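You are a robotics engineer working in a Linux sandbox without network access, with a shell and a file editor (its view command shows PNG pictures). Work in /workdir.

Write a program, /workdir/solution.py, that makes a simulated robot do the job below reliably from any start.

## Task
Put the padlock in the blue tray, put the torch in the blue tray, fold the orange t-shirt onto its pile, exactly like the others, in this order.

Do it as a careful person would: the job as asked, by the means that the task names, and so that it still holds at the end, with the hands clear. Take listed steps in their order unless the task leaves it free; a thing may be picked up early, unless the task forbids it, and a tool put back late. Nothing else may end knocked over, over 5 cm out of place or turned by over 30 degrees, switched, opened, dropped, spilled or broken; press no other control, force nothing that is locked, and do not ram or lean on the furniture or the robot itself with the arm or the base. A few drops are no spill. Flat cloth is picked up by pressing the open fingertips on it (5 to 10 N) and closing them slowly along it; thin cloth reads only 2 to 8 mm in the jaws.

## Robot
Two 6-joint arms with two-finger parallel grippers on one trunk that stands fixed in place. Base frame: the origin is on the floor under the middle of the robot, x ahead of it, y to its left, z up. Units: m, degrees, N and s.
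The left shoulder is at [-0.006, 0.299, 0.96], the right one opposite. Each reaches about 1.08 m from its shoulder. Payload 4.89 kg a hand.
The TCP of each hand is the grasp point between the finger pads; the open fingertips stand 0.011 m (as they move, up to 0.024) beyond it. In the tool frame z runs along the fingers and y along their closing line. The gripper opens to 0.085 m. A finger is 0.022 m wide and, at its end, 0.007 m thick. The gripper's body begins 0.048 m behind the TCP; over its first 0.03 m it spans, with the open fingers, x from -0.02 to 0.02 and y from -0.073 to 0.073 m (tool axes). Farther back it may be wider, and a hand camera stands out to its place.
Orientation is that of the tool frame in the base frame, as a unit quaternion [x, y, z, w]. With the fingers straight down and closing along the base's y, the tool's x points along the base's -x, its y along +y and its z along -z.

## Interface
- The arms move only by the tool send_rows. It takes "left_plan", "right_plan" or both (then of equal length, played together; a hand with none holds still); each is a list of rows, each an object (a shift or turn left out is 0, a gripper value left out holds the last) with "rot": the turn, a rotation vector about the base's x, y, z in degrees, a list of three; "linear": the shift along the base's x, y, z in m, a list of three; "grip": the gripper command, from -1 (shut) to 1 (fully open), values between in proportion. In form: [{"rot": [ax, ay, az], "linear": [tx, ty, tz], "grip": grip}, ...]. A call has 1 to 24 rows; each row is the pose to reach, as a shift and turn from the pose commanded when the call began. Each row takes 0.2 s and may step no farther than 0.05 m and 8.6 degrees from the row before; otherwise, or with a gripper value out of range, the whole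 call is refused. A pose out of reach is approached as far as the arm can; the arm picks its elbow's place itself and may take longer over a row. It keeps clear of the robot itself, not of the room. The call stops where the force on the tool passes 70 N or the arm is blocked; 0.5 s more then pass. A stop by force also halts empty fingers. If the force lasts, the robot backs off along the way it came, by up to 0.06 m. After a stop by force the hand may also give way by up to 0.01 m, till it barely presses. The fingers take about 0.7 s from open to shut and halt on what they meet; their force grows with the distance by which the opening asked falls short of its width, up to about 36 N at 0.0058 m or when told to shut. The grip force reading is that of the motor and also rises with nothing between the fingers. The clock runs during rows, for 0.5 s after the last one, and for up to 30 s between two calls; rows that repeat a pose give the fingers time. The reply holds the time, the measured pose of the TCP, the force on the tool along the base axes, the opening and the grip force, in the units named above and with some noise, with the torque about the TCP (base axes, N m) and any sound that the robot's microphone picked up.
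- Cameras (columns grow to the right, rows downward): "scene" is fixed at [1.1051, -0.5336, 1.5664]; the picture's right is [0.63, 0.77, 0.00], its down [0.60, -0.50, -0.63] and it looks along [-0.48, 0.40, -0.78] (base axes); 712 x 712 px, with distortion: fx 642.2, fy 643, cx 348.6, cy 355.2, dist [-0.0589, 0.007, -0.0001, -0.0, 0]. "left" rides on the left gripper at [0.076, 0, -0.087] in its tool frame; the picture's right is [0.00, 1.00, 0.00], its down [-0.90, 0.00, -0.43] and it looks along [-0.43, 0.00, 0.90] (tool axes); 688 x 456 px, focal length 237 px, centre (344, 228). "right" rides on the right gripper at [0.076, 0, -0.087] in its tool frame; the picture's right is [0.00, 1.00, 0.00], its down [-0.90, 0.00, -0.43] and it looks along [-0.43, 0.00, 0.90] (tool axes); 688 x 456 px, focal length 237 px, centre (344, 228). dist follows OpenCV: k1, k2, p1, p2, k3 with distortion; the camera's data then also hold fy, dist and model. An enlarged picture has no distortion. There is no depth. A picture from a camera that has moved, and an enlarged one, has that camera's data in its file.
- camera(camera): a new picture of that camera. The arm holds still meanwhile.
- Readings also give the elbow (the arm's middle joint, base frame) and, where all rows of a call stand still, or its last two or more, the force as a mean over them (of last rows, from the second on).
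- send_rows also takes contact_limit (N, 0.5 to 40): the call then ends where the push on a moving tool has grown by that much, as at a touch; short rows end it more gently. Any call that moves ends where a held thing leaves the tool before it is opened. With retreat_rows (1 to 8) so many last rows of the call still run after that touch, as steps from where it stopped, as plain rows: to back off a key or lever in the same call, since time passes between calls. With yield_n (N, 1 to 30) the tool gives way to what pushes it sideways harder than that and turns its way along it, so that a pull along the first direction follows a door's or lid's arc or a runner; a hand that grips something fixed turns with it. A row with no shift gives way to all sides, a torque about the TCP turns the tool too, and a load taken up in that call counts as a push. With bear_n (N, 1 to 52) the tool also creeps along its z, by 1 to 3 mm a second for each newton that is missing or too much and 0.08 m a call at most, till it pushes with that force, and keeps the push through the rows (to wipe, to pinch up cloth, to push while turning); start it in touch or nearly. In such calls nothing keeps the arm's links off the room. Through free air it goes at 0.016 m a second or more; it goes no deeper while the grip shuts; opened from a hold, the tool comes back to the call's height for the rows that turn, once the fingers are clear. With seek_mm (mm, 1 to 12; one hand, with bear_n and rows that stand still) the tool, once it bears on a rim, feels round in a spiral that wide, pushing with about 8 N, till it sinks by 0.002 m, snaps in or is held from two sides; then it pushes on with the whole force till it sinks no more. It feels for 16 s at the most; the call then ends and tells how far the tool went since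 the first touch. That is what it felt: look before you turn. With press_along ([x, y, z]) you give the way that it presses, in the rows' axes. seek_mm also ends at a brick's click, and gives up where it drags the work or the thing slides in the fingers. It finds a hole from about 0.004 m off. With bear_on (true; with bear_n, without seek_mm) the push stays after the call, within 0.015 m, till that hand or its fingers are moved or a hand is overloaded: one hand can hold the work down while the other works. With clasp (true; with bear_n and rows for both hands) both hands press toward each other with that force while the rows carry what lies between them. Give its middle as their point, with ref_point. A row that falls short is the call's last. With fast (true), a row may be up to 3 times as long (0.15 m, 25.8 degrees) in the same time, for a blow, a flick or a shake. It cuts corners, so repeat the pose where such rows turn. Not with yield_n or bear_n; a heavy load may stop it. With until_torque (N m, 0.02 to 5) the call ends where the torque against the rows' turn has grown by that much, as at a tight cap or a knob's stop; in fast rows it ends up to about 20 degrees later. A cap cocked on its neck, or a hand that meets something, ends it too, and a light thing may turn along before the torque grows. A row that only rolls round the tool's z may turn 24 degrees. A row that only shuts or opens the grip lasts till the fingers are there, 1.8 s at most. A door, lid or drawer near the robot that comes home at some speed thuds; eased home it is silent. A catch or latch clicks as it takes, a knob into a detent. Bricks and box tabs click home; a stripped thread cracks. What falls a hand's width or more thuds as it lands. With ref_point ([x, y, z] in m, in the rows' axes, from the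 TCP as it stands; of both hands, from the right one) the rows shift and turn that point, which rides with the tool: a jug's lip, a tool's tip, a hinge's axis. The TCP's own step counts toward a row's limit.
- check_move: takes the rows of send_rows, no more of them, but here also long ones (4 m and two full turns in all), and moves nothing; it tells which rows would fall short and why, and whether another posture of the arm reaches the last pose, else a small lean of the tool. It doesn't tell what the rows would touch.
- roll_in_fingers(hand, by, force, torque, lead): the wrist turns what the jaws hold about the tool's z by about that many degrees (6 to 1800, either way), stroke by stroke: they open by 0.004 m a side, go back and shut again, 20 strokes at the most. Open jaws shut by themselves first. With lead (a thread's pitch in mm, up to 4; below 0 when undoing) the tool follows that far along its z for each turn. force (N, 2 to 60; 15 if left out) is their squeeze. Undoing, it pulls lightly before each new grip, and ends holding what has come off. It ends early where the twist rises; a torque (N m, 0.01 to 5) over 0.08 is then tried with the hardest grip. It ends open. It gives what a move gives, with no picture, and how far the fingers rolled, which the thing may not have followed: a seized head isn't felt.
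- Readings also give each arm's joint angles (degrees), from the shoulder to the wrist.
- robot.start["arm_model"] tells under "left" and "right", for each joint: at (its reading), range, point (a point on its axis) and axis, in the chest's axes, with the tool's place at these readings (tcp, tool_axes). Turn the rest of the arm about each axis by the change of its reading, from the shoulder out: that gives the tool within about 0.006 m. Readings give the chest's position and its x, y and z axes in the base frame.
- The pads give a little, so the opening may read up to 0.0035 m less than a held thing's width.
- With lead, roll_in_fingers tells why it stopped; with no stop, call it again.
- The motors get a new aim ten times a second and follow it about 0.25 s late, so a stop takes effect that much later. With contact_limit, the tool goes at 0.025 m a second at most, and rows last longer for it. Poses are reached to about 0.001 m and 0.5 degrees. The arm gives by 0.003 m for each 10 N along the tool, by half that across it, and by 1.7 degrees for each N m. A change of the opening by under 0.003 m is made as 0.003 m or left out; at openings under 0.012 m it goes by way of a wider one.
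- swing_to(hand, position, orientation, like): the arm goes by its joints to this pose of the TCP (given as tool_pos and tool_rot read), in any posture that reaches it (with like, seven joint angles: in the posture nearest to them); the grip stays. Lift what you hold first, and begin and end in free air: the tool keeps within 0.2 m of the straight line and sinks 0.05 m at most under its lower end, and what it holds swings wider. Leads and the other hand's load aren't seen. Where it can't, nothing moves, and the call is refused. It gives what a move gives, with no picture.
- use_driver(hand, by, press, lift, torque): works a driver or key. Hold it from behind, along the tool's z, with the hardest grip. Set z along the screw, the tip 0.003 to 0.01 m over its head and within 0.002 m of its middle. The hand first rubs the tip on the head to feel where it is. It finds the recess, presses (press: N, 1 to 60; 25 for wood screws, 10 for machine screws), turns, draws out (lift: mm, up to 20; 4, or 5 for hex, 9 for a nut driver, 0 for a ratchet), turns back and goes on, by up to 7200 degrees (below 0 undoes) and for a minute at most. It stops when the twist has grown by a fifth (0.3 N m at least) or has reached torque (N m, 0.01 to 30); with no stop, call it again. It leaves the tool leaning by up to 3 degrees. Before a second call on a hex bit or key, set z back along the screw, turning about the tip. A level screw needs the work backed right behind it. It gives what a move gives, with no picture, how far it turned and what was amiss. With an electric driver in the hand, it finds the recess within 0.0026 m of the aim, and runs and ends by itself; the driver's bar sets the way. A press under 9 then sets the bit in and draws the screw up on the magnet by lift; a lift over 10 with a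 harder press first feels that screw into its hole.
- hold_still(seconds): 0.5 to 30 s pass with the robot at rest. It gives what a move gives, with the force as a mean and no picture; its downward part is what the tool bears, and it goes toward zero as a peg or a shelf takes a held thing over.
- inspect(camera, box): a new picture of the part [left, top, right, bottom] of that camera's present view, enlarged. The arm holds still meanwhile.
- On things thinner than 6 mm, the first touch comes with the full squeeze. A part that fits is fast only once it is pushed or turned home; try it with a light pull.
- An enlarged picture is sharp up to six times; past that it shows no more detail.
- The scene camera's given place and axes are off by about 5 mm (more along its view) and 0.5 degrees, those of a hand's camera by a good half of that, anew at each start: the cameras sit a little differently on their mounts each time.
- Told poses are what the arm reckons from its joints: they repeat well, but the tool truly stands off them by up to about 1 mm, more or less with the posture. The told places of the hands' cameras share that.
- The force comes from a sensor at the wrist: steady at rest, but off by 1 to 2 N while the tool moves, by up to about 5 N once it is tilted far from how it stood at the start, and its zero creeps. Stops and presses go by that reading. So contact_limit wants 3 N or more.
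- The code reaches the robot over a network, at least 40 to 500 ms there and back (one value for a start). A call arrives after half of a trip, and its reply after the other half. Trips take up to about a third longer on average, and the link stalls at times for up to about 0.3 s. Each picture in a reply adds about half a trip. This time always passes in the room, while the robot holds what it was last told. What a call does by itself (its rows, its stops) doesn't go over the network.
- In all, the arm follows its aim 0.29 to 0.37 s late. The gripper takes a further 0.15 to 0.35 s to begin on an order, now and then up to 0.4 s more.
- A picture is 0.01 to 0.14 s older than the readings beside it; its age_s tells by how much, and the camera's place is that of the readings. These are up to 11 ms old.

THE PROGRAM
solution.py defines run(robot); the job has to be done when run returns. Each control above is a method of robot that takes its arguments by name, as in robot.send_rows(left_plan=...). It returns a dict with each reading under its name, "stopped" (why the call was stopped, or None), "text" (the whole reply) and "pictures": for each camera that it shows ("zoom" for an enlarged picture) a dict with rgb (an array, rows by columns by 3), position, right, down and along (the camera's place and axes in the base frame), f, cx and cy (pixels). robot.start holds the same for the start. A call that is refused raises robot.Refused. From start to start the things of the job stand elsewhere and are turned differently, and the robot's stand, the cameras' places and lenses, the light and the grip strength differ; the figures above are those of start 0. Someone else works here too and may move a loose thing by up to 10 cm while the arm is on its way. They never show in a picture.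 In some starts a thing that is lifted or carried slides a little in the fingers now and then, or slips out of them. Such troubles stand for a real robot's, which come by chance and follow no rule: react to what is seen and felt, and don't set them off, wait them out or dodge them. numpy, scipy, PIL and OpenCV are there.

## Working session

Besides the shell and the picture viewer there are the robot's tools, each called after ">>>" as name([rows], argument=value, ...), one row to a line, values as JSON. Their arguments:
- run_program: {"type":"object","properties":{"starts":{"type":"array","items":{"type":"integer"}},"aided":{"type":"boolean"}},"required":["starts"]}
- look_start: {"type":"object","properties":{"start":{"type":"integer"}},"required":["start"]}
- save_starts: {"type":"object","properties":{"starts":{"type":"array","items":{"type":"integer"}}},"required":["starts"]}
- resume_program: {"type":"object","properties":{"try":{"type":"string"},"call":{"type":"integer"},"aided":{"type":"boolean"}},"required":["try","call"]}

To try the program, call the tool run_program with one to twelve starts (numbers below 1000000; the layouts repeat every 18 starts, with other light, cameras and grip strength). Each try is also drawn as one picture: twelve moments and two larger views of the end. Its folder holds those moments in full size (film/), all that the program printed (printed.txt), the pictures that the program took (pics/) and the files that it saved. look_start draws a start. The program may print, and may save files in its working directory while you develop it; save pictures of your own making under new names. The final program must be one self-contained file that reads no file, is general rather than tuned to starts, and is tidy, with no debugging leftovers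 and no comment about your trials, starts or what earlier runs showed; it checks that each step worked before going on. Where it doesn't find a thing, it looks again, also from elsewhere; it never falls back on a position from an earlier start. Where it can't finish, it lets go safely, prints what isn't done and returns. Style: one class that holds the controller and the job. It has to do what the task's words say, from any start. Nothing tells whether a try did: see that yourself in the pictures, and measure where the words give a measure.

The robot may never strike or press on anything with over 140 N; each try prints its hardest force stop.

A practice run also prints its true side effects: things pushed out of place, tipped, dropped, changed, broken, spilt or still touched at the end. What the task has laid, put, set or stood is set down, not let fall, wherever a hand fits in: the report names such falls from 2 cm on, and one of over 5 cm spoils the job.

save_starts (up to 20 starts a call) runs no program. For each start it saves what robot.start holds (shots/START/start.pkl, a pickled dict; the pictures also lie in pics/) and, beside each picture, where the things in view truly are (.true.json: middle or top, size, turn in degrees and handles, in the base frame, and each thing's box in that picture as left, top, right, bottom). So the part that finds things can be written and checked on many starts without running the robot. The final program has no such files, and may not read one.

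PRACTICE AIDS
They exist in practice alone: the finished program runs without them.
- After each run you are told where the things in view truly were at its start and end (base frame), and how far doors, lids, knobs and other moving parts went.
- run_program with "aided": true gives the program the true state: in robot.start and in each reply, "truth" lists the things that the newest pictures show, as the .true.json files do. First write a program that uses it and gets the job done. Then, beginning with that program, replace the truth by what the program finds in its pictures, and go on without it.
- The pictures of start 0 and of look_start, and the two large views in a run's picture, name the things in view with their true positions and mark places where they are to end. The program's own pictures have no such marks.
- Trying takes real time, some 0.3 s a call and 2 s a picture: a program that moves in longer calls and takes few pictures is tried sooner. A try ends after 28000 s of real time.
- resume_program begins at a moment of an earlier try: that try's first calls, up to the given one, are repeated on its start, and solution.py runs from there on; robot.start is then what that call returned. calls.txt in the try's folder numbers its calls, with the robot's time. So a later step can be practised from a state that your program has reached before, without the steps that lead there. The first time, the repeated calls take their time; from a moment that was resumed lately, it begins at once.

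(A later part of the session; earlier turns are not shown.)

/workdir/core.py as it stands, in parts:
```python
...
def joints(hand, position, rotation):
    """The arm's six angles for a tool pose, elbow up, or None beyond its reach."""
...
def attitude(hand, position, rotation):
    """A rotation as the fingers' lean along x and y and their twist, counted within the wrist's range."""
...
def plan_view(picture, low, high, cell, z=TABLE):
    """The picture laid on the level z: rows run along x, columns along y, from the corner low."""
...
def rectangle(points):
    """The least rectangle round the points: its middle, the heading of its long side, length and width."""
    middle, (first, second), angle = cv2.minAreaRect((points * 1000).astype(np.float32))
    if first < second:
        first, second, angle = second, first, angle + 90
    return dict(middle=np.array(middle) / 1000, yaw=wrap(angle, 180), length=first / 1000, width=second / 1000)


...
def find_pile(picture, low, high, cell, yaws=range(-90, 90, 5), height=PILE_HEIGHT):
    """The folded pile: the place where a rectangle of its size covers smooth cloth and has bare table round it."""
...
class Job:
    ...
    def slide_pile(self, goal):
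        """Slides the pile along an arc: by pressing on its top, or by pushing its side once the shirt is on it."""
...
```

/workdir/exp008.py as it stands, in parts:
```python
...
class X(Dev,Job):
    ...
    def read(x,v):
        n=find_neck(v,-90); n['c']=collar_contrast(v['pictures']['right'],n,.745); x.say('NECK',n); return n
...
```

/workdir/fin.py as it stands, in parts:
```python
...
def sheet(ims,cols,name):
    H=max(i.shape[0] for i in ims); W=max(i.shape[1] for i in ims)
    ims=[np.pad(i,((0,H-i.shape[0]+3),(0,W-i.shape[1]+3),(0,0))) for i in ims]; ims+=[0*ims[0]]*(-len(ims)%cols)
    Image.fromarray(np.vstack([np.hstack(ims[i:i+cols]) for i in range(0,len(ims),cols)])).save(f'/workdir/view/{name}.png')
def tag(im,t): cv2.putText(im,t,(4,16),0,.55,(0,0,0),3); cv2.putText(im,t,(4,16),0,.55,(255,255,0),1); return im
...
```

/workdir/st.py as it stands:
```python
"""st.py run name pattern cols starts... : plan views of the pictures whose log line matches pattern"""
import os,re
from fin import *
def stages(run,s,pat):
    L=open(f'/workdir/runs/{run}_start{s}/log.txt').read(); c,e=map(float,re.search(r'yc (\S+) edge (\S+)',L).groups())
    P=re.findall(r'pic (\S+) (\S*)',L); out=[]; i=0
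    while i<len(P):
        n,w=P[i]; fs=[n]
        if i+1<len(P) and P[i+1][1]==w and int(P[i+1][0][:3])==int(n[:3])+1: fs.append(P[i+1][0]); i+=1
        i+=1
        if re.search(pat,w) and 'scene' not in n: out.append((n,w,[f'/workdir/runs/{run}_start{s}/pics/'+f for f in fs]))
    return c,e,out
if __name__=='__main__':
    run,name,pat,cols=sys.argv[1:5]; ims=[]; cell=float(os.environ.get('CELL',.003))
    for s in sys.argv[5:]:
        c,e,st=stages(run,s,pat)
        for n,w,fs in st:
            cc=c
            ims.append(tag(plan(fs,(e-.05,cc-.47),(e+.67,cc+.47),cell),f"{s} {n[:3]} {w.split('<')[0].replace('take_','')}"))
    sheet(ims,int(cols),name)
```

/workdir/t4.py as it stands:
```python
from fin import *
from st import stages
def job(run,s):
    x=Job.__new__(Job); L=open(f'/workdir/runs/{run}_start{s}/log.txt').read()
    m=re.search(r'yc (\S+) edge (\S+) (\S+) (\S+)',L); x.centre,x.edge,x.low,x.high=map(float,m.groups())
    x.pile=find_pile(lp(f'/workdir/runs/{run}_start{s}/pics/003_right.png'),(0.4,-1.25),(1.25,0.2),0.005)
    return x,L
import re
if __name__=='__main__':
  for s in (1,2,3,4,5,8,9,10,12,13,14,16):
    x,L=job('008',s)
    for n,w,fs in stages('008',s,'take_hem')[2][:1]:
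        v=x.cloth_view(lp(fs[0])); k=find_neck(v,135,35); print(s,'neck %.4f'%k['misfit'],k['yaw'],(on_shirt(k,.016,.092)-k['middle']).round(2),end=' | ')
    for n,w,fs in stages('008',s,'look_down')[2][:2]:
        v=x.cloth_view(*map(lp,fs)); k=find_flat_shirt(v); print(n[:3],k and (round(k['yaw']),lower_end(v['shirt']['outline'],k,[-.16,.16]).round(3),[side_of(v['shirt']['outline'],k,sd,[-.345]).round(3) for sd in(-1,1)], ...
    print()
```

```bash
cd /workdir && sed -n 1100,1112p core.py; cat devtail.py; cat mk.sh; cat ev.py; cat t5.py
```

```text
        view = self.cloth_view(self.picture("right"))
        outline, neck = self.within_reach(view, "right"), find_neck(view, 180, 35)
        if not len(outline):
            raise Setback("the shirt's shoulder is out of reach")
        tip = nearest_on(outline, on_shirt(neck, *BY_NECK)) if neck["misfit"] < 0.004 else extreme(outline, (-1, 0.6))
        self.pinch(right=self.tip_grasp("right", view, tip, -40))
        return self.stretch()

    def lay_by_side(self, width):
        """Draws the shirt, held by one of its sides, over the table's edge and flat onto the table."""
        edge = self.edge
        far = np.clip(farthest("left", self.centre, TABLE) + 0.08, edge + 0.48, edge + 0.52)
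        self.haul_pair(*(self.pair(x, TABLE + height, width, margin) for x, height, margin in (


# ======================= development wrapper
import os, re, time, traceback
LIMIT = @LIMIT@
class X(Job):
    def __init__(s, robot):
        s.t0=time.time(); s.f=open('log.txt','w'); s.truth={}; s.note(robot.start); super().__init__(robot)
        Setback.__init__=lambda e,*a: s.say('SETBACK',*a) or Exception.__init__(e,*a)
    def say(s,*a): print(*a,file=s.f,flush=True)
    def note(s,o):
        for t in o.get('truth') or []: s.truth[t['name']]=t
    def where(s):
        return '<'.join([f.name for f in traceback.extract_stack()[:-2] if f.name not in('send','play','move','travel','run','<module>','grip','picture','<lambda>','attempt','work','<dictcomp>','<listcomp>') and 'solution' in f.filename][::-1][:4])
    def send(s,**plan):
        if time.time()-s.t0>LIMIT: raise TimeoutError
        r=super().send(**plan); o=s.now; s.note(o)
        hs=[h for h in HANDS if h+'_plan' in plan]
        s.say(f"[{time.time()-s.t0:5.0f}] t={o['time_s']} {s.where()} n={len(plan[hs[0]+'_plan'])}"+''.join(f" | {h[0]} {np.round(s.position(h),3).tolist()} F{np.round(s.force(h),1).tolist()} w{s.opening(h)*1000:.1f}" for h in hs))
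        extra=[l for l in o['text'].split('\n') if not re.match(r'(time_s|left_|right_|chest|(left|right) joints allow|stops so far)',l)]
        if extra: s.say('     !!',extra)
        return r
    def picture(s,c):
        cam=s.robot.camera
        class R:
            def camera(_,camera):
                o=cam(camera=camera); s.note(o); return o
        rb=s.robot; s.robot=R()
        try: p=super().picture(c)
        finally: s.robot=rb
        t=s.truth.get('orange t-shirt')
        last=sorted(f for f in os.listdir('pics') if f.endswith('.png'))[-1]
        s.say('   pic',last,s.where(),*([t.get('own_corners'),t.get('neck'),t.get('lies_open')] if t else []))
        return p
    def make_room(s):
        super().make_room(); s.say('yc',s.centre,'edge',s.edge,s.low,s.high); s.say('PILE',s.pile['middle'].tolist(),s.pile['yaw'])
    def measure_half(s,n):
        r=super().measure_half(n); s.say('HALF',r[0]['middle'].round(4).tolist(),round(r[0]['yaw'],1),round(r[0]['contrast'],4),round(r[1],4)); return r
    def fold_error(s):
        s.say('LAID',s.pile['middle'].tolist(),s.pile['yaw']); e=super().fold_error(); s.say('ERROR',round(e,4),s.pile['middle'].tolist(),s.pile['yaw']); s.picture('scene'); print('fold error',round(e,4)); return e
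def run(robot):
    x=X(robot)
    try: x.work(); print('ended at',x.now['time_s'])
    except TimeoutError: print('timeout')
    except Exception: x.say(traceback.format_exc()); print(traceback.format_exc())
#!/bin/sh
cd /workdir; (cat core.py; sed "s/@LIMIT@/$1/" devtail.py) > solution.py; python3 -c "import solution"
"""ev.py run starts...: compact event list"""
import sys,re,glob
SKIP=('haul','haul_pair','pinch','guide','let_go','stretch','look_closely','carry','pick_up','set_down','slide_pile','slide_tray','look_at_pile','take_lowest','take_tip','look_down','move_tray','search')
for s in sys.argv[2:] or sorted(d.split('start')[1] for d in glob.glob(f'/workdir/runs/{sys.argv[1]}_start*')):
    L=open(f'/workdir/runs/{sys.argv[1]}_start{s}/log.txt').read().split('\n'); out=[]; last=''; t=0
    for l in L:
        m=re.match(r'\[ *(\d+)\] t=(\S+) (\S+)',l)
        if m:
            t=float(m.group(2)); w=[a for a in m.group(3).split('<') if a not in SKIP]
            w=w[0] if w else m.group(3).split('<')[-1]
            if w!=last and w not in('spread','fold_onto_pile','survey','lay_again','lay_afresh'): out.append(f'{w}@{t:.0f}'.replace('take_','').replace('put_in_tray','tray').replace('lay_by_',''))
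            last=w
        elif l.startswith('   pic'):
            if 'spread' in l and 'look_down' in l and 'left' in l: out.append('p'+l.split()[1][:3])
        elif '!!' in l and 'as much as was asked' not in l: out.append('!!'+re.sub(r'approached as far as the arm can|the commanded pose.*','',l[9:])[:100])
        elif l.startswith('SETBACK'): out.append('**'+l[8:]+'**')
        elif l.startswith(('HALF','ERROR')): out.append(l[:70])
    print(s,' '.join(out),'\n')
"""decision test on saved lays: t5.py name pattern run starts...  (what lay_again would do)"""
from t4 import *
import os
import core
class Dec(Job):
    def take_two(s,v,left,right): s.pts=[left,right]; s.act='two'; return .4
    def take_shoulder(s,w): s.act='HEM'; return .6
    def lay_by_side(s,w): s.act='side' if s.act=='two' else s.act
    def take_tip(s,v,tip,hands=None): s.pts=[tip]; return 'left'
    def lay_by_ends(s,*a): s.act='ends'
def show(x,v,label):
    x.__class__=Dec; x.pts=[]; x.act='fresh'
    k=find_neck(v,0,180); c=find_collar(v['pictures']['right'],k,.025,.745)['contrast']
    f=find_flat_shirt(v,.036); more=''
    if k['misfit']<.005 and abs(wrap(k['yaw']+90))<25:
        g=find_flat_shirt(v,.2) or k; o=v['shirt']['outline']; t,b=ends_of(o,g,(-.15,.15)); more=f"L{(b-t)[0]*1e3:.0f},{(b-t)[1]*1e3:.0f} u{side_of(o,g,1,[-.1])[0]*1e3:.0f}"
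    if f and face_up(v,f): x.act='FLAT'
    elif v['shirt']['area']>.085: x.lay_again(v)
    im=v['rgb'].copy(); im[~v['seen']]//=3
    P=lambda p:tuple(np.rint((p-v['low'])/v['cell'])[::-1].astype(int).tolist())
    for p in x.pts: cv2.circle(im,P(p),6,(0,255,0),-1)
    if k['misfit']<.0048: cv2.line(im,P(k['middle']),P(placed(k,.05)),(0,255,255),3)
    m=P(np.array([x.edge,x.centre])); im=im[20:280,max(0,m[0]-185):m[0]+185][::-1,::-1]
    im=tag(cv2.resize(np.ascontiguousarray(im),None,fx=.7,fy=.7,interpolation=cv2.INTER_AREA),f"{label} {k['misfit']*1e4:.0f} c{c*1e3:.0f} {x.act}")
    cv2.putText(im,more,(4,im.shape[0]-3),0,.45,(255,255,0),1); return im
if __name__=='__main__':
    name,pat,run=sys.argv[1:4]; ims=[]
    for s in sys.argv[4:]:
        x,L=job(run,s); x.pile=dict(x.pile,middle=x.pile['middle']-(0,corners(x.pile)[:,1].max()-x.low))
        for n,w,fs in stages(run,s,pat)[2][int(os.environ.get('FROM',1)):int(os.environ.get('TO',99))]:
            ps=list(map(lp,fs)); v=dict(x.cloth_view(*ps),pictures=dict(right=ps[-1]))
            if 'take_shoulder' in w:
                k=find_neck(v,180,35); im=v['rgb'].copy(); im[~v['seen']]//=3; o=x.within_reach(v,'right')
                P=lambda p:tuple(np.rint((p-v['low'])/v['cell'])[::-1].astype(int).tolist())
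                cv2.circle(im,P(nearest_on(o,on_shirt(k,*BY_NECK)) if k['misfit']<.004 else extreme(o,(-1,.6))),6,(0,255,0),-1)
                m=P(np.array([x.edge,x.centre])); im=im[20:280,max(0,m[0]-185):m[0]+185][::-1,::-1]
                ims.append(tag(cv2.resize(np.ascontiguousarray(im),None,fx=.7,fy=.7,interpolation=cv2.INTER_AREA),f"{s} {n[:3]} {k['misfit']*1e4:.0f} trail"))
            else: ims.append(show(x,v,f'{s} {n[:3]}'))
    sheet(ims,6,name)
```

```bash
cd /workdir && python3 ev.py 014 2>&1 | cut -c1-1500
```

```text
216 tray@4 make_room@45 p059 heap@66 ends@74 p084 two@119 shoulder@128 side@146 p101 two@155 side@166 p110 ends@181 p132 ends@232 p151 ends@275 p169 ends@320 p190 ends@371 p208 two@410 side@420 p216 two@428 side@438 p224 fold_in_half@444 measure_half@458 HALF [0.7922, -0.196] -91.2 0.029 0.3525 move_pile@463 fold_line@489 lay_on_pile@495 

217 tray@6 make_room@57 move_pile@78 p069 heap@95 ends@105 p094 two@152 side@161 p103 two@172 side@182 p112 two@192 side@202 p121 two@213 side@222 p129 two@233 side@244 p138 two@254 side@265 p146 fold_in_half@273 measure_half@289 HALF [0.734, -0.0325] -90.0 0.0175 0.3755 move_pile@297 fold_line@314 lay_on_pile@319 fold_error@335 ERROR 0.033 [0.6700000000000002, -0.3199999999999997] 2.0 **the shirt does not lie neatly on its pile** put_down@339 clear_pile@342 put_down@348 make_room@361 move_pile@364 !!'stopped in row 2 (right hand): the held thing left the tool;  p194 heap@382 ends@393 p214 two@441 side@452 p222 two@462 side@473 p230 two@484 side@494 p238 two@504 side@514 p245 fold_in_half@521 measure_half@536 HALF [0.7513, -0.025] -90.9 0.027 0.3633 move_pile@544 fold_line@561 lay_on_pile@567 

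219 tray@6 !!'stopped in row 4 (left hand): the held thing left the tool;  **the padlock slipped out of the jaws** make_room@83 move_pile@102 p089 heap@119 ends@129 p113 two@179 shoulder@190 side@212 p129 two@222 side@234 p138 two@245 side@255 p146 two@266 side@277 p155 two@287 side@298 p163 two@308 side@319 p171 ends@337 p189 two@380 shoulder@392 side@412 p204 two@422 side@432 p212 two@442 side@453 p220 fold_in_half@460 measure_half@477 HALF [0.6598, -0.063] -90.0 0.0186 0.3626 move_pile@484 fold_line@500 lay_on_pile@506 fold_error@523 ERROR 0.0734 [0.6075000000000002, -0.3749999999999997] -7.5 **the shirt does not lie neatly on its pile** put_down@526 clear_pile@529 put_down@535 make_room@549 move_pile@552 p265 heap@570 ends@581 **the shirt is not to be seen** 

220 tray@4 make_room@50 move_pile@68 p068 heap@83 ends@94 p093 two@139 shoulder@149 side@168 p110 two@178 side@187 p118 fold_in_half@193 measure_half@208 HALF [0.7902, -0.0565] -91.4 0.0259 0.3631 move_pile@214 fold_line@231 lay_on_pile@237 fold_error@254 ERROR 0.0185 [0.7275000000000003, -0.29499999999999965] 3.0 put_down@258 put_back@260 move_pile@263 put_back@295 

222 tray@5 **the torch did not come between the jaws** **the torch did not come between the jaws** **the torch did not come between the jaws** **the torch did not come between the jaws** **the torch did not come between the jaws** **the torch did not come between the jaws** **the torch did not come between the jaws** **the torch did not come between the jaws** 

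225 tray@5 make_room@58 move_pile@78 p077 heap@107 ends@116 p102 two@166 shoulder@176 side@197 p119 two@207 side@217 p127 fold_in_half@225 measure_half@240 HALF [0.7771, 0.0068] -88.4 0.0292 0.3562 move_pile@247 fold_line@262 lay_on_pile@268 fold_error@284 ERROR 0.0205 [0.7300000000000002, -0.3024999999999996] 1.0 put_down@288 put_back@291 move_pile@295 !!'stopped in row 5 (right hand): the force on the tool passed its limit at 70 N (the readings are fro !!'stopped in row 11 (right hand): the force on the tool passed its limit at 70 N (the readings are fr put_back@326 

226 tray@5 **the torch is not in the tray** **the torch has been moved** **the torch has been moved** **the torch has been moved** **the torch or the tray is not to be seen** **the torch has been moved** **lost sight of it** **the torch has been moved** 

227 tray@5 make_room@53 move_pile@70 p067 heap@86 ends@96 p093 ends@149 p113 ends@196 p132 ends@244 p146 ends@280 p165 ends@329 p184 ends@375 p197 ends@409 p217 ends@463 p235 two@502 

228 tray@6 make_room@64 move_pile@86 p071 heap@105 ends@115 p096 two@167 shoulder@178 side@201 p113 two@212 side@222 p121 two@234 side@244 p130 two@256 side@266 p138 fold_in_half@274 !!'right hand out of reach, : row 1 (row 1: the arm would meet the other arm; short by 0.012 m and 2.0 **a pinch missed the shirt** put_down@280 make_room@283 p147 fold_in_half@292 !!'stopped in row 2 (left hand): the arm was blocked (arm near the other arm);  **a pinch missed the shirt** put_down@297 make_room@301 p156 fold_in_half@311 !!'right hand out of reach, : row 1 (row 1: the arm would meet the other arm; short by 0.011 m and 2.0 **a pinch missed the shirt** put_down@317 make_room@320 p165 fold_in_half@330 !!'stopped in row 2 (left hand): the arm was blocked (arm near the other arm);  **a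 pinch missed the shirt** put_down@336 make_room@339 p174 fold_in_half@348 !!'right hand out of reach, : row 1 (row 1: the arm would meet the other arm; short by 0.01 m and 1.0  **a pinch missed the shirt** put_down@353 make_room@356 p183 fold_in_half@365 !!'right hand out of reach, : row 1 (row 1: the arm would meet the other arm; short by 0.012 m and 2.0 **a pinch missed the shirt** put_down@371 make_room@373 p192 fold_in_half@382 !!'right hand out of reach, : row 1 (row 1: the arm would meet the other arm; short by 0.012 m and 2.0 **a pinch missed the shirt** put_down@388 make_room@391 p201 fold_in_half@400 !!'right hand out of reach, : row 1 (row 1: the arm would meet the other arm; short by 0.012 m a

230 tray@6 make_room@47 move_pile@63 p068 heap@79 ends@90 p092 two@132 shoulder@142 side@162 p109 ends@178 p130 two@215 shoulder@225 side@246 p145 two@255 side@264 p153 two@273 side@282 p161 fold_in_half@289 measure_half@304 HALF [0.8043, 0.0468] -91.4 0.0318 0.3638 move_pile@309 fold_line@324 lay_on_pile@330 fold_error@346 ERROR 0.0828 [0.8025000000000004, -0.25499999999999967] 4.5 **the shirt does not lie neatly on its pile** put_down@348 clear_pile@352 put_down@357 make_room@370 move_pile@373 p214 heap@401 ends@407 !!'stopped in row 13 (right hand): the held thing left the tool;  **the shirt slipped out of the jaws** put_down@411 p222 ends@425 **a pinch missed the shirt** put_down@433 p235 heap@446 ends@456 p255 two@498 shoulder@508 

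231 tray@6 make_room@53 p061 heap@74 ends@84 p086 ends@135 p107 two@174 shoulder@185 side@206 p123 two@215 side@224 p132 two@234 side@244 p140 fold_in_half@250 measure_half@264 HALF [0.8082, 0.039] -90.3 0.0297 0.358 move_pile@270 fold_line@285 lay_on_pile@291 fold_error@308 ERROR 0.0225 [0.7775000000000003, -0.27499999999999963] -1.0 put_down@311 put_back@314 move_pile@316 put_back@335 

233 tray@6 !!'stopped in row 2 (left hand): the held thing left the tool;  **the padlock slipped out of the jaws** make_room@83 move_pile@103 p089 heap@121 ends@130 p112 two@180 shoulder@192 side@214 p129 two@225 side@234 p137 ends@254 p157 two@298 shoulder@310 side@333 p172 two@343 side@352 p180 ends@371 p199 ends@419 p217 two@463 side@474 p224 two@485 side@496 p232 fold_in_half@503 measure_half@518 HALF [0.7605, 0.0053] -91.3 0.0267 0.3677 move_pile@525 fold_line@542 
```

```bash
cd /workdir && grep -n "put_back\|move_pile\|PILE\|LAID\|ERROR\|!!" runs/014_start225/log.txt | awk -F: '$1>150' | cut -c1-330 | tail -60; cat runs/014_start225/printed.txt | tail -20
```

```text
151:     !! ['stopped in row 11 (right hand): the force on the tool passed its limit at 70 N (the readings are from after the stop); the commanded pose is now the measured one']
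152:[ 3085] t=318.4 slide_pile<move_pile<put_back n=10 | r [0.863, -0.209, 0.766] F[-5.6, 13.7, 24.7] w88.0
153:[ 3099] t=320.0 slide_pile<move_pile<put_back n=2 | r [0.86, -0.201, 0.843] F[0.4, 0.0, -0.2] w85.1
154:[ 3103] t=323.2 look_at_pile<move_pile<put_back n=11 | r [0.813, -0.322, 1.104] F[0.3, -0.1, 0.0] w85.1
155:   pic 177_right.png look_at_pile<move_pile<put_back
156:[ 3107] t=326.0 put_back n=6 | r [0.499, -0.55, 1.199] F[0.1, -0.3, -0.7] w85.1
157:[ 3110] t=328.1 look_closely<move_tray<put_back n=5 | l [0.888, 0.648, 0.951] F[0.0, 0.4, -0.4] w85.1
158:   pic 180_left.png look_closely<move_tray<put_back
159:[ 3114] t=331.1 slide_tray<move_tray<put_back n=4 | l [0.816, 0.733, 0.844] F[0.4, 0.9, -0.9] w29.7
160:[ 3116] t=332.3 slide_tray<move_tray<put_back n=1 | l [0.817, 0.732, 0.811] F[0.4, 0.1, -0.5] w29.7
161:[ 3118] t=334.3 slide_tray<move_tray<put_back n=1 | l [0.816, 0.733, 0.786] F[0.5, 0.4, -0.4] w29.7
162:[ 3122] t=336.1 slide_tray<move_tray<put_back n=1 | l [0.816, 0.733, 0.786] F[0.2, 0.3, -0.3] w2.9
163:[ 3132] t=339.2 slide_tray<move_tray<put_back n=10 | l [0.818, 0.485, 0.786] F[-0.3, 1.4, 1.1] w2.9
164:[ 3137] t=341.8 slide_tray<move_tray<put_back n=5 | l [0.818, 0.486, 0.846] F[0.0, 0.9, -1.3] w29.9
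165:[ 3139] t=343.9 look_closely<move_tray<put_back n=2 | l [0.881, 0.402, 0.943] F[-0.3, 0.5, -0.5] w85.1
166:   pic 189_left.png look_closely<move_tray<put_back
167:[ 3144] t=346.6 put_back n=5 | l [0.5, 0.55, 1.2] F[0.6, 1.0, -0.3] w85.1
fold error 0.0205
ended at 346.6
```

```bash
cd /workdir && ls runs | sed 's/_start.*//' | sort | uniq -c; for r in 003 006 008 010 012 013 014; do for d in $(ls -d runs/${r}_* | head -2); do echo $d $(grep -o '^\[ *[0-9]*\] t=[0-9.]*' $d/log.txt | tail -1); done; done; cat t4.py; cat fin.py | head -60; cat fz.py
```

```text
      1 002
      1 003
      4 004
     12 005
     12 006
     12 007
     12 008
      1 009
      4 010
      4 011
     12 012
     12 013
     12 014
runs/003_start3
runs/006_start102 [ 122] t=63.4
runs/006_start2 [ 558] t=85.7
runs/008_start1 [ 2836] t=250.6
runs/008_start10 [ 2241] t=205.4
runs/010_start0 [ 6] t=4.7
runs/010_start14 [ 6] t=5.6
runs/012_start180 [ 3741] t=280.0
runs/012_start181 [ 3708] t=287.8
runs/013_start198 [ 4667] t=278.6
runs/013_start199 [ 4636] t=274.0
runs/014_start216 [ 5640] t=501.2
runs/014_start217 [ 5660] t=566.6
from fin import *
from st import stages
def job(run,s):
    x=Job.__new__(Job); L=open(f'/workdir/runs/{run}_start{s}/log.txt').read()
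    m=re.search(r'yc (\S+) edge (\S+) (\S+) (\S+)',L); x.centre,x.edge,x.low,x.high=map(float,m.groups())
    x.pile=find_pile(lp(f'/workdir/runs/{run}_start{s}/pics/003_right.png'),(0.4,-1.25),(1.25,0.2),0.005)
    return x,L
import re
if __name__=='__main__':
  for s in (1,2,3,4,5,8,9,10,12,13,14,16):
    x,L=job('008',s)
    for n,w,fs in stages('008',s,'take_hem')[2][:1]:
        v=x.cloth_view(lp(fs[0])); k=find_neck(v,135,35); print(s,'neck %.4f'%k['misfit'],k['yaw'],(on_shirt(k,.016,.092)-k['middle']).round(2),end=' | ')
    for n,w,fs in stages('008',s,'look_down')[2][:2]:
        v=x.cloth_view(*map(lp,fs)); k=find_flat_shirt(v); print(n[:3],k and (round(k['yaw']),lower_end(v['shirt']['outline'],k,[-.16,.16]).round(3),[side_of(v['shirt']['outline'],k,sd,[-.345]).round(3) for sd in(-1,1)],round(find_collar(lp(fs[1]),k,.025,.745)['contrast'],4)),end=' ')
    print()
"""plan-view montage of the last pictures: fin.py run name starts..."""
import sys,glob; from t1 import *
from PIL import Image
def plan(files,low=(.3,-.75),high=(1.25,.75),cell=.003):
    acc=None
    for f in files:
        p=lp(f); v=plan_view(p,low,high,cell)
        d=np.hypot(v['x']-p['position'][0],v['y']-p['position'][1]); d[~v['seen']]=9
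        if acc is None: acc,best=v['rgb'].copy(),d
        else: m=d<best; acc[m]=v['rgb'][m]; best=np.minimum(best,d)
    acc[best>8]=0
    return acc[::-1,::-1].copy()
def sheet(ims,cols,name):
    H=max(i.shape[0] for i in ims); W=max(i.shape[1] for i in ims)
    ims=[np.pad(i,((0,H-i.shape[0]+3),(0,W-i.shape[1]+3),(0,0))) for i in ims]; ims+=[0*ims[0]]*(-len(ims)%cols)
    Image.fromarray(np.vstack([np.hstack(ims[i:i+cols]) for i in range(0,len(ims),cols)])).save(f'/workdir/view/{name}.png')
def tag(im,t): cv2.putText(im,t,(4,16),0,.55,(0,0,0),3); cv2.putText(im,t,(4,16),0,.55,(255,255,0),1); return im
if __name__=='__main__':
    ims=[]
    for s in sys.argv[3:]:
        fs=[f for f in sorted(glob.glob(f'runs/{sys.argv[1]}_start{s}/pics/*.png')) if 'scene' not in f][-2:]
        c=np.mean([lp(f)['position'][1] for f in fs])
        ims.append(tag(plan(fs,(.35,c-.55),(1.15,c+.55),.0022),s))
    sheet(ims,3,sys.argv[2])
"""fz.py name cols run_start...: half-fold view and final close view (pile frame, collar up)"""
from fin import *
import re
ims=[]
for rs in sys.argv[3:]:
    run,s=rs.split('_'); L=open(f'runs/{run}_start{s}/log.txt').read(); d=f'runs/{run}_start{s}/pics/'
    H=re.findall(r'pic (\S+_left.png) look_down<measure_half.*\n.*pic (\S+)',L)
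    for a,b in H[-1:]:
        m=(lp(d+a)['position'][:2]+lp(d+b)['position'][:2])/2; ims.append(tag(plan([d+a,d+b],m-(.36,.26),m+(.36,.26),.0015),f'{s} {a[:3]}'))
    for k in [m.end() for m in re.finditer('LAID',L)]:
        n=re.findall(r'pic (\S+_right.png)',L[k:])[0]; p=lp(d+n)
        g=re.search(r'ERROR (\S+) (\[.*?\]) (\S+)',L[k:])
        if g: e,m,yaw=g.group(1),np.array(eval(g.group(2))),float(g.group(3))
        else: e,m,yaw='',np.array(eval(re.search(r'(\[.*?\])',L[k:]).group(1))),0
        v=plan_view(p,m-.3,m+.3,.001,.778); im=np.ascontiguousarray(v['rgb'][::-1,::-1])
        im=cv2.warpAffine(im,cv2.getRotationMatrix2D((299.5,299.5),-yaw,1),(600,600))[60:540,110:490].copy()
        ims.append(tag(im,f'{s} {n[:3]} {e}'))
sheet(ims,int(sys.argv[2]),sys.argv[1])grep: runs/003_start3/log.txt: No such file or directory
```

```bash
cd /workdir && sed -n 125,153p runs/014_start225/log.txt | cut -c1-260; grep PILE runs/014_start225/log.txt; for r in 009 010 011; do for d in $(ls -d runs/${r}_* | head -4); do echo $d $(grep -o '^\[ *[0-9]*\] t=[0-9.]*' $d/log.txt | sed -n '1p;$p'); done; done; for s in 216 217 219 220 225 227 228 230 231 233; do echo $s $(grep -o '^\[ *[0-9]*\] t=[0-9.]*' runs/014_start$s/log.txt | awk 'NR%40==0'); done
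```

```text
[ 2529] t=262.1 pinch<take_fold_line<fold_onto_pile<fold_shirt n=18 | l [0.618, 0.314, 0.768] F[-0.3, 0.8, 7.9] w5.5 | r [0.625, 0.04, 0.769] F[-0.9, -0.1, 9.6] w7.3
[ 2654] t=267.9 haul<guide<lay_on_pile<fold_onto_pile n=24 | l [0.569, -0.336, 1.31] F[0.8, 1.3, -1.8] w3.3 | r [0.847, -0.353, 1.316] F[-0.4, -0.3, -4.0] w6.4
[ 2666] t=269.1 haul<guide<lay_on_pile<fold_onto_pile n=1 | l [0.57, -0.336, 1.31] F[0.3, 2.2, -3.0] w3.3 | r [0.847, -0.354, 1.316] F[-0.6, -0.2, -4.0] w6.4
[ 2769] t=274.9 haul<guide<lay_on_pile<fold_onto_pile n=24 | l [0.575, -0.342, 0.88] F[0.0, 2.2, -1.9] w3.3 | r [0.86, -0.352, 0.883] F[0.0, -0.6, -0.1] w6.4
[ 2813] t=276.7 haul<guide<lay_on_pile<fold_onto_pile n=4 | l [0.575, -0.421, 0.813] F[0.6, 4.6, 3.5] w3.3 | r [0.86, -0.432, 0.816] F[0.2, 3.1, 4.6] w6.8
[ 2889] t=282.3 let_go<lay_on_pile<fold_onto_pile<fold_shirt n=15 | l [0.499, 0.549, 1.197] F[-0.3, 1.0, -0.6] w85.1 | r [0.727, -0.293, 1.098] F[0.3, -0.6, 0.1] w85.1
LAID [0.7275000000000001, -0.29249999999999965] 0.0
[ 2893] t=284.5 look_at_pile<fold_error<fold_error<fold_shirt n=6 | r [0.728, -0.229, 1.103] F[0.5, 0.0, 0.7] w85.1
   pic 156_right.png look_at_pile<fold_error<fold_error<fold_shirt
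ERROR 0.0205 [0.7300000000000002, -0.3024999999999996] 1.0
   pic 157_scene.png fold_error<fold_shirt
[ 2901] t=288.5 let_go<put_down<put_back n=9 | l [0.501, 0.55, 1.2] F[0.8, 0.6, -0.6] w85.1 | r [0.5, -0.55, 1.2] F[0.4, 0.4, -1.0] w85.1
[ 2904] t=290.9 look_at_pile<put_back n=6 | r [0.729, -0.238, 1.103] F[0.3, 0.0, 0.7] w85.1
   pic 160_right.png look_at_pile<put_back
[ 2912] t=294.9 slide_pile<move_pile<put_back n=12 | r [0.613, -0.129, 0.768] F[2.5, -2.2, 29.1] w86.9
[ 2936] t=296.7 slide_pile<move_pile<put_back n=10 | r [0.612, -0.154, 0.767] F[-2.4, -2.6, 7.7] w87.6
     !! ['stopped in row 5 (right hand): the force on the tool passed its limit at 70 N (the readings are from after the stop); the commanded pose is now the measured one']
[ 2941] t=298.2 slide_pile<move_pile<put_back n=2 | r [0.608, -0.14, 0.856] F[0.4, -0.1, -0.3] w85.1
[ 2944] t=301.4 look_at_pile<move_pile<put_back n=11 | r [0.774, -0.328, 1.104] F[0.3, 0.0, -0.2] w85.1
   pic 166_right.png look_at_pile<move_pile<put_back
[ 2950] t=304.6 slide_pile<move_pile<put_back n=8 | r [0.527, -0.361, 0.754] F[0.3, -0.4, 0.4] w85.1
[ 3010] t=307.6 slide_pile<move_pile<put_back n=10 | r [0.654, -0.432, 0.754] F[-1.4, -0.1, -0.2] w85.1
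[ 3016] t=309.2 slide_pile<move_pile<put_back n=2 | r [0.64, -0.436, 0.844] F[-0.3, 0.6, 0.1] w85.1
[ 3019] t=311.4 look_at_pile<move_pile<put_back n=6 | r [0.807, -0.289, 1.103] F[0.1, 0.0, 0.1] w85.1
   pic 171_right.png look_at_pile<move_pile<put_back
[ 3027] t=315.3 slide_pile<move_pile<put_back n=11 | r [0.836, -0.13, 0.77] F[0.3, 0.3, 2.8] w85.1
     !! ['stopped in row 11 (right hand): the force on the tool passed its limit at 70 N (the readings are from after the stop); the commanded pose is now the measured one']
[ 3085] t=318.4 slide_pile<move_pile<put_back n=10 | r [0.863, -0.209, 0.766] F[-5.6, 13.7, 24.7] w88.0
[ 3099] t=320.0 slide_pile<move_pile<put_back n=2 | r [0.86, -0.201, 0.843] F[0.4, 0.0, -0.2] w85.1
PILE [0.8325, -0.5428131746993394] 16.0
runs/009_start2 [ 1] t=1.6 [ 20] t=12.8
runs/010_start0 [ 2] t=2.4 [ 6] t=4.7
runs/010_start14 [ 2] t=2.7 [ 6] t=5.6
runs/010_start2 [ 1] t=1.6 [ 6] t=4.8
runs/010_start4 [ 1] t=1.7 [ 6] t=5.4
runs/011_start0 [ 2] t=2.4 [ 46] t=25.6
runs/011_start14 [ 2] t=2.7 [ 31] t=23.1
runs/011_start2 [ 2] t=1.6 [ 36] t=25.9
runs/011_start4 [ 1] t=1.7 [ 50] t=37.1
216 [ 493] t=85.5 [ 2858] t=234.2 [ 4579] t=382.9
217 [ 229] t=98.5 [ 2723] t=261.0 [ 4090] t=402.3 [ 5557] t=560.8
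219 [ 147] t=92.0 [ 2333] t=248.0 [ 4286] t=415.4 [ 5420] t=559.4
220 [ 215] t=87.1 [ 2461] t=236.8
225 [ 191] t=95.2 [ 2455] t=249.1
227 [ 211] t=89.3 [ 2667] t=245.5 [ 4522] t=402.1
228 [ 260] t=108.5 [ 2737] t=280.2 [ 2939] t=418.3
230 [ 246] t=83.6 [ 2864] t=233.6 [ 4382] t=372.6 [ 5466] t=501.2
231 [ 504] t=96.4 [ 2967] t=250.3
233 [ 179] t=95.2 [ 2429] t=253.8 [ 4545] t=421.4
```

```bash
cd /workdir && ls runs/014_start225 | head; grep -n "" runs/014_start225/calls.txt | sed -n '158,178p' | cut -c1-400; cat > g1.py <<'E'
from t4 import *
x,L=job('014',225)
x.loaded=True
class Y(Job):
    def travel(s,**k):
        for w in k['right']:
            print('travel',w[0].round(3), len(w)>1 and attitude('right',w[0],w[1]).round(0), len(w)>1 and joints('right',w[0],w[1]).round(0))
    def move(s,*a,**k):
        for w in k['right'][::4]: print('   way',w[0].round(3),attitude('right',w[0],w[1]).round(0),joints('right',w[0],w[1]).round(0))
        raise StopIteration
x.__class__=Y
home=dict(middle=np.array([0.8325,-0.45]),yaw=16.)
for n in ('160','166','171'):
    p=lp(f'runs/014_start225/pics/{n}_right.png'); m=p['position'][:2]
    x.pile=find_pile(p,m-.4,m+.4,.005,range(-30,30,2),.038); print(n,x.pile)
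print(lp('runs/014_start225/pics/003_right.png')['position'], job('014',225)[0].pile)
E
python3 g1.py
```

```text
calls.txt
film
film.png
log.txt
pics
printed.txt
solution.py
160 {'middle': array([ 0.7294, -0.3122]), 'yaw': 2.0, 'length': 0.35, 'width': 0.28}
166 {'middle': array([ 0.7363, -0.3194]), 'yaw': 2.0, 'length': 0.35, 'width': 0.28}
171 {'middle': array([ 0.8242, -0.3252]), 'yaw': 18.0, 'length': 0.35, 'width': 0.28}
[ 0.5122 -0.5007  1.4053] {'middle': array([ 0.825, -0.39 ]), 'yaw': 15.0, 'length': 0.35, 'width': 0.28}
```

```bash
cd /workdir && tail -42 runs/014_start225/calls.txt | cut -c1-250; cat >> g1.py <<'E'
for n,share in (('160',1),('171',1)):
    p=lp(f'runs/014_start225/pics/{n}_right.png'); m=p['position'][:2]
    x.pile=find_pile(p,m-.4,m+.4,.005,range(-30,30,2),.038)
    try: x.slide_pile(dict(middle=np.array([.825,-.39]),yaw=15.))
    except StopIteration: pass
E
python3 g1.py
```

```text
113 254.7 s send_rows
114 256.9 s send_rows
115 257.2 s camera
116 262.1 s send_rows
117 267.9 s send_rows
118 269.1 s send_rows
119 274.9 s send_rows
120 276.7 s send_rows
121 282.3 s send_rows
122 284.5 s send_rows
123 284.8 s camera
124 285.4 s camera
125 288.5 s send_rows
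126 290.9 s send_rows
127 291.2 s camera
128 294.9 s send_rows
129 296.7 s send_rows
130 298.2 s send_rows
131 301.4 s send_rows
132 301.8 s camera
133 304.6 s send_rows
134 307.6 s send_rows
135 309.2 s send_rows
136 311.4 s send_rows
137 311.8 s camera
138 315.3 s send_rows
139 318.4 s send_rows
140 320.0 s send_rows
141 323.2 s send_rows
142 323.5 s camera
143 326.0 s send_rows
144 328.1 s send_rows
145 328.4 s camera
146 331.1 s send_rows
147 332.3 s send_rows
148 334.3 s send_rows
149 336.1 s send_rows
150 339.2 s send_rows
151 341.8 s send_rows
152 343.9 s send_rows
153 344.2 s camera
154 346.6 s send_rows
160 {'middle': array([ 0.7294, -0.3122]), 'yaw': 2.0, 'length': 0.35, 'width': 0.28}
166 {'middle': array([ 0.7363, -0.3194]), 'yaw': 2.0, 'length': 0.35, 'width': 0.28}
171 {'middle': array([ 0.8242, -0.3252]), 'yaw': 18.0, 'length': 0.35, 'width': 0.28}
[ 0.5122 -0.5007  1.4053] {'middle': array([ 0.825, -0.39 ]), 'yaw': 15.0, 'length': 0.35, 'width': 0.28}
travel [ 0.608 -0.14   0.834] [  0.  -0. -88.] [ 14.  29. 102. 131.  90. 102.]
travel [ 0.608 -0.14   0.774] False False
travel [ 0.608 -0.14   0.754] False False
   way [ 0.609 -0.165  0.754] [  0.  -0. -88.] [ 12.  36. 106. 142.  90. 100.]
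   way [ 0.622 -0.223  0.754] [  0.  -0. -82.] [  6.  35. 108. 143.  90.  88.]
   way [ 0.641 -0.279  0.754] [  0.  -0. -75.] [  1.  35. 108. 143.  90.  76.]
travel [ 0.843 -0.134  0.834] [  0.  -0. -72.] [ 11.  56.  53. 108.  90.  83.]
travel [ 0.843 -0.134  0.774] False False
travel [ 0.843 -0.134  0.754] False False
   way [ 0.851 -0.158  0.754] [  0.  -0. -72.] [  9.  61.  55. 116.  90.  81.]
   way [ 0.856 -0.191  0.754] [  0.  -0. -74.] [  7.  60.  57. 117.  90.  80.]
   way [ 0.861 -0.224  0.754] [  0.  -0. -75.] [  4.  59.  58. 117.  90.  79.]
```

```bash
cd /workdir && python3 - <<'E'
from fin import *
d='runs/014_start225/pics/'
ims=[]
for n in ('156','160','166','171','177'):
    p=lp(d+n+'_right.png'); v=plan_view(p,(.48,-.62),(1.08,-.02),.0016,.77); im=np.ascontiguousarray(v['rgb'])
    P=lambda q:tuple(np.rint((np.array(q)-v['low'])/v['cell'])[::-1].astype(int).tolist())
    if n=='160':
        for dx in(-.043,.043): cv2.circle(im,P((.608+dx,-.14)),4,(0,255,0),-1)
    if n=='171':
        for s in(-.043,.043): cv2.circle(im,P((.843+s*.95,-.134+s*.31)),4,(0,255,0),-1)
    ims.append(tag(im[::-1,::-1].copy(),n))
ims.append(cv2.resize(lp(d+'157_scene.png')['rgb'][150:600,100:550],(375,375)))
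sheet(ims,3,'g')
E
ls runs/014_start225/film
```

```text
00_0s.png
01_17s.png
02_43s.png
03_64s.png
04_90s.png
05_110s.png
06_139s.png
07_166s.png
08_213s.png
09_253s.png
10_301s.png
11_347s.png
```

View /workdir/view/g.png

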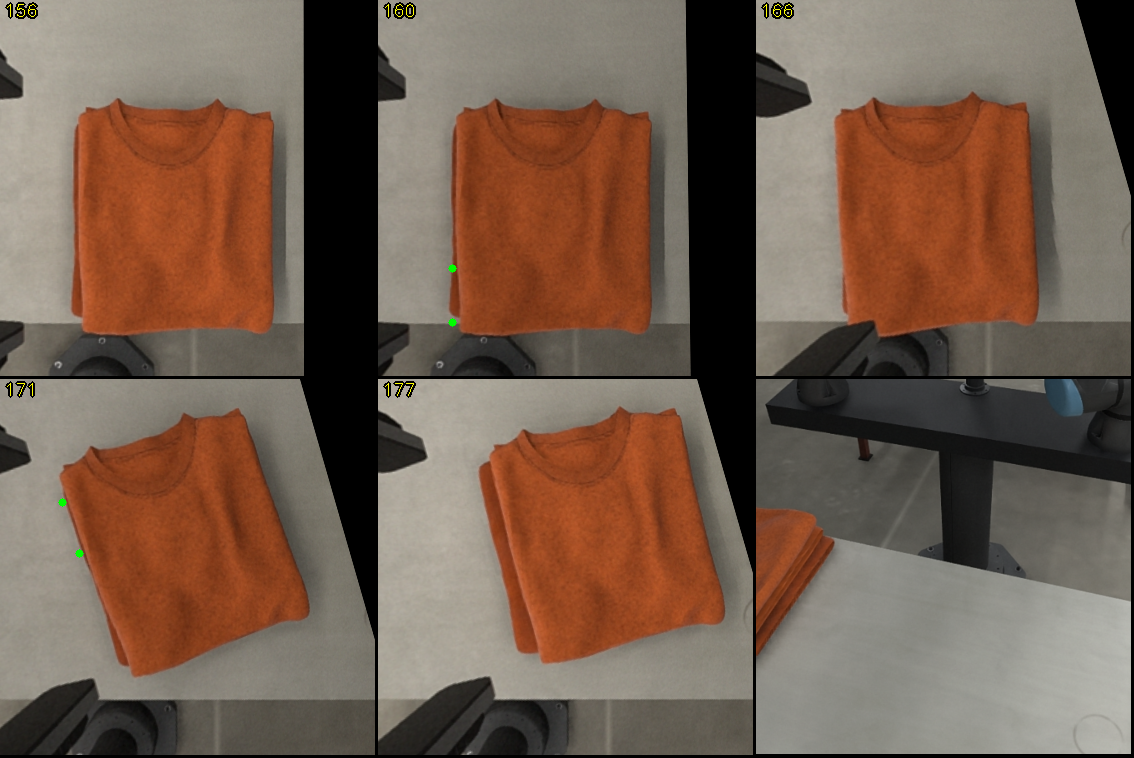

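```bash
cd /workdir && cat > ba.py <<'E'
"""ba.py name run_start...: pile just before the lay, after it, and at the end (pile frame as laid)"""
from fin import *
import re
ims=[]
for rs in sys.argv[2:]:
    run,s=rs.split('_'); L=open(f'runs/{run}_start{s}/log.txt').read(); d=f'runs/{run}_start{s}/pics/'
    for g in re.finditer(r'LAID (\[.*?\]) (\S+)',L):
        m,yaw=np.array(eval(g.group(1))),float(g.group(2)); k=g.start()
        before=re.findall(r'pic (\S+_right.png) look_at_pile',L[:k])[-1]; after=re.findall(r'pic (\S+_right.png) look_at_pile',L[k:])
        for n,z in ((before,.77),(after[0],.778),(after[-1],.778)):
            p=lp(d+n); mm,yy=m,yaw
            if n==after[-1] and len(after)>1:
                c=p['position'][:2]; f=find_pile(p,c-.4,c+.4,.005,range(-40,40,2),.038); mm,yy=f['middle'],f['yaw']
            v=plan_view(p,mm-.3,mm+.3,.00125,z); im=np.ascontiguousarray(v['rgb'][:480,:480][::-1,::-1])
            im=cv2.warpAffine(im,cv2.getRotationMatrix2D((239.5,239.5),-yy,1),(480,480))
            cv2.rectangle(im,(240-113,240-146),(240+113,240+141),(0,255,0),1)
            ims.append(tag(im[60:420,80:400].copy(),f'{s} {n[:3]}'))
sheet(ims,6 if len(ims)>9 else 3,sys.argv[1])
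E
python3 ba.py g 014_220 014_225 014_231
```

```text
(no output)
```

View /workdir/view/g.png

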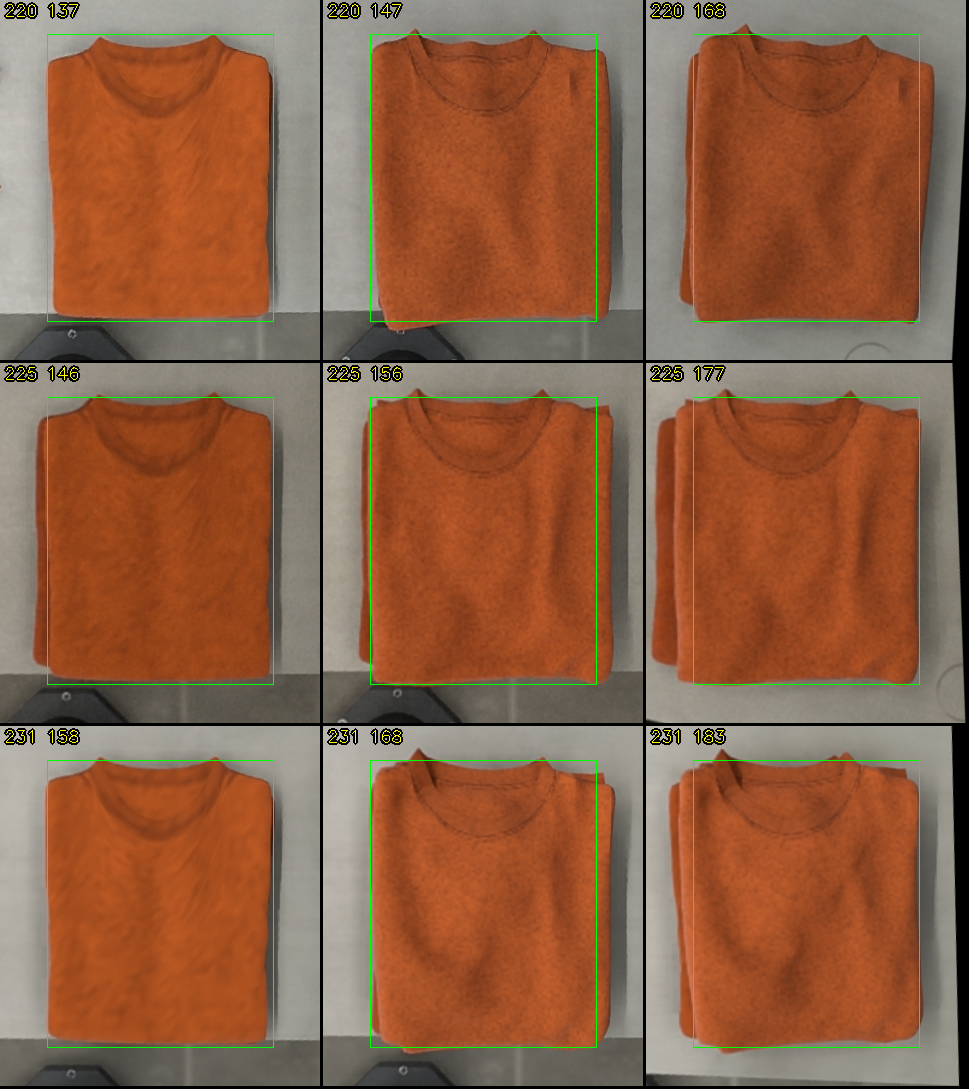

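```bash
cd /workdir && python3 - <<'E'
from fin import *
import re
ims=[]
for s in ('220','231'):
    L=open(f'runs/014_start{s}/log.txt').read(); d=f'runs/014_start{s}/pics/'; k=L.index('LAID')
    print('\n'.join(l[:150] for l in L[k:].split('\n') if 'pile' in l))
    ns=re.findall(r'pic (\S+_right.png) look_at_pile',L[k:])[1:]
    for n in ns+[None]*(4-len(ns)):
        if n is None: ims.append(0*ims[0]); continue
        p=lp(d+n); c=p['position'][:2]; v=plan_view(p,c-.28,c+.28,.0014,.778); ims.append(tag(np.ascontiguousarray(v['rgb'][::-1,::-1]),f'{s} {n[:3]} {c.round(2)}'))
sheet(ims,4,'g')
E
```

```text
[ 2701] t=254.4 look_at_pile<fold_error<fold_error<fold_shirt n=6 | r [0.73, -0.223, 1.103] F[-0.3, -0.2, 0.4] w85.1
   pic 147_right.png look_at_pile<fold_error<fold_error<fold_shirt
[ 2709] t=259.6 look_at_pile<put_back n=6 | r [0.724, -0.231, 1.103] F[-1.3, -0.4, -0.5] w85.1
   pic 151_right.png look_at_pile<put_back
[ 2713] t=263.2 slide_pile<move_pile<put_back n=12 | r [0.656, -0.123, 0.754] F[-0.2, -0.7, 0.2] w85.1
[ 2823] t=267.4 slide_pile<move_pile<put_back n=17 | r [0.731, -0.412, 0.754] F[-2.2, 2.8, 1.9] w85.1
[ 2830] t=268.8 slide_pile<move_pile<put_back n=2 | r [0.728, -0.398, 0.845] F[0.3, -0.7, -0.3] w85.1
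[ 2834] t=271.8 look_at_pile<move_pile<put_back n=11 | r [0.811, -0.484, 1.102] F[-0.5, -0.4, -0.1] w85.1
   pic 157_right.png look_at_pile<move_pile<put_back
[ 2840] t=275.1 slide_pile<move_pile<put_back n=11 | r [0.746, -0.4, 0.754] F[0.1, -0.1, 0.6] w85.1
[ 2910] t=277.9 slide_pile<move_pile<put_back n=10 | r [0.79, -0.516, 0.754] F[-1.5, 2.5, 2.7] w85.1
[ 2926] t=279.3 slide_pile<move_pile<put_back n=2 | r [0.785, -0.502, 0.844] F[-1.3, -0.3, 0.2] w85.1
[ 2929] t=282.3 look_at_pile<move_pile<put_back n=11 | r [0.843, -0.592, 1.103] F[-0.7, -0.2, -0.1] w85.1
   pic 162_right.png look_at_pile<move_pile<put_back
[ 2935] t=285.6 slide_pile<move_pile<put_back n=11 | r [0.849, -0.491, 0.754] F[0.1, -0.6, 0.2] w85.1
[ 2989] t=288.3 slide_pile<move_pile<put_back n=9 | r [0.878, -0.557, 0.755] F[-0.6, 1.0, 0.6] w85.1
[ 2993] t=289.5 slide_pile<move_pile<put_back n=2 | r [0.872, -0.543, 0.844] F[-0.5, -0.3, -1.4] w85.1
[ 2997] t=292.5 look_at_pile<move_pile<put_back n=11 | r [0.869, -0.652, 1.104] F[0.8, -0.8, 0.2] w85.1
   pic 168_right.png look_at_pile<move_pile<put_back
[ 3654] t=307.9 look_at_pile<fold_error<fold_error<fold_shirt n=6 | r [0.78, -0.202, 1.104] F[0.6, 0.7, -0.6] w85.3
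   pic 168_right.png look_at_pile<fold_error<fold_error<fold_shirt
[ 3664] t=313.5 look_at_pile<put_back n=6 | r [0.779, -0.212, 1.103] F[-0.2, 1.0, -0.5] w84.8
   pic 172_right.png look_at_pile<put_back
[ 3668] t=315.7 slide_pile<move_pile<put_back n=5 | r [0.742, -0.1, 0.755] F[0.1, 0.5, 0.5] w85.3
[ 3713] t=318.5 slide_pile<move_pile<put_back n=10 | r [0.776, -0.29, 0.755] F[-0.5, 4.0, 2.6] w85.5
[ 3722] t=319.8 slide_pile<move_pile<put_back n=2 | r [0.776, -0.275, 0.844] F[-0.2, 0.3, 0.2] w85.3
[ 3724] t=321.4 look_at_pile<move_pile<put_back n=4 | r [0.811, -0.377, 1.103] F[-0.1, 0.7, -0.3] w85.3
   pic 177_right.png look_at_pile<move_pile<put_back
[ 3728] t=324.7 slide_pile<move_pile<put_back n=11 | r [0.79, -0.286, 0.754] F[0.3, 0.0, 0.2] w85.3
[ 3778] t=327.3 slide_pile<move_pile<put_back n=9 | r [0.815, -0.399, 0.755] F[-1.0, 4.3, 3.4] w85.3
[ 3787] t=328.6 slide_pile<move_pile<put_back n=2 | r [0.814, -0.384, 0.844] F[0.3, 0.3, 0.0] w85.3
[ 3791] t=331.6 look_at_pile<move_pile<put_back n=11 | r [0.834, -0.488, 1.103] F[0.4, 1.3, -0.3] w85.3
   pic 183_right.png look_at_pile<move_pile<put_back
```

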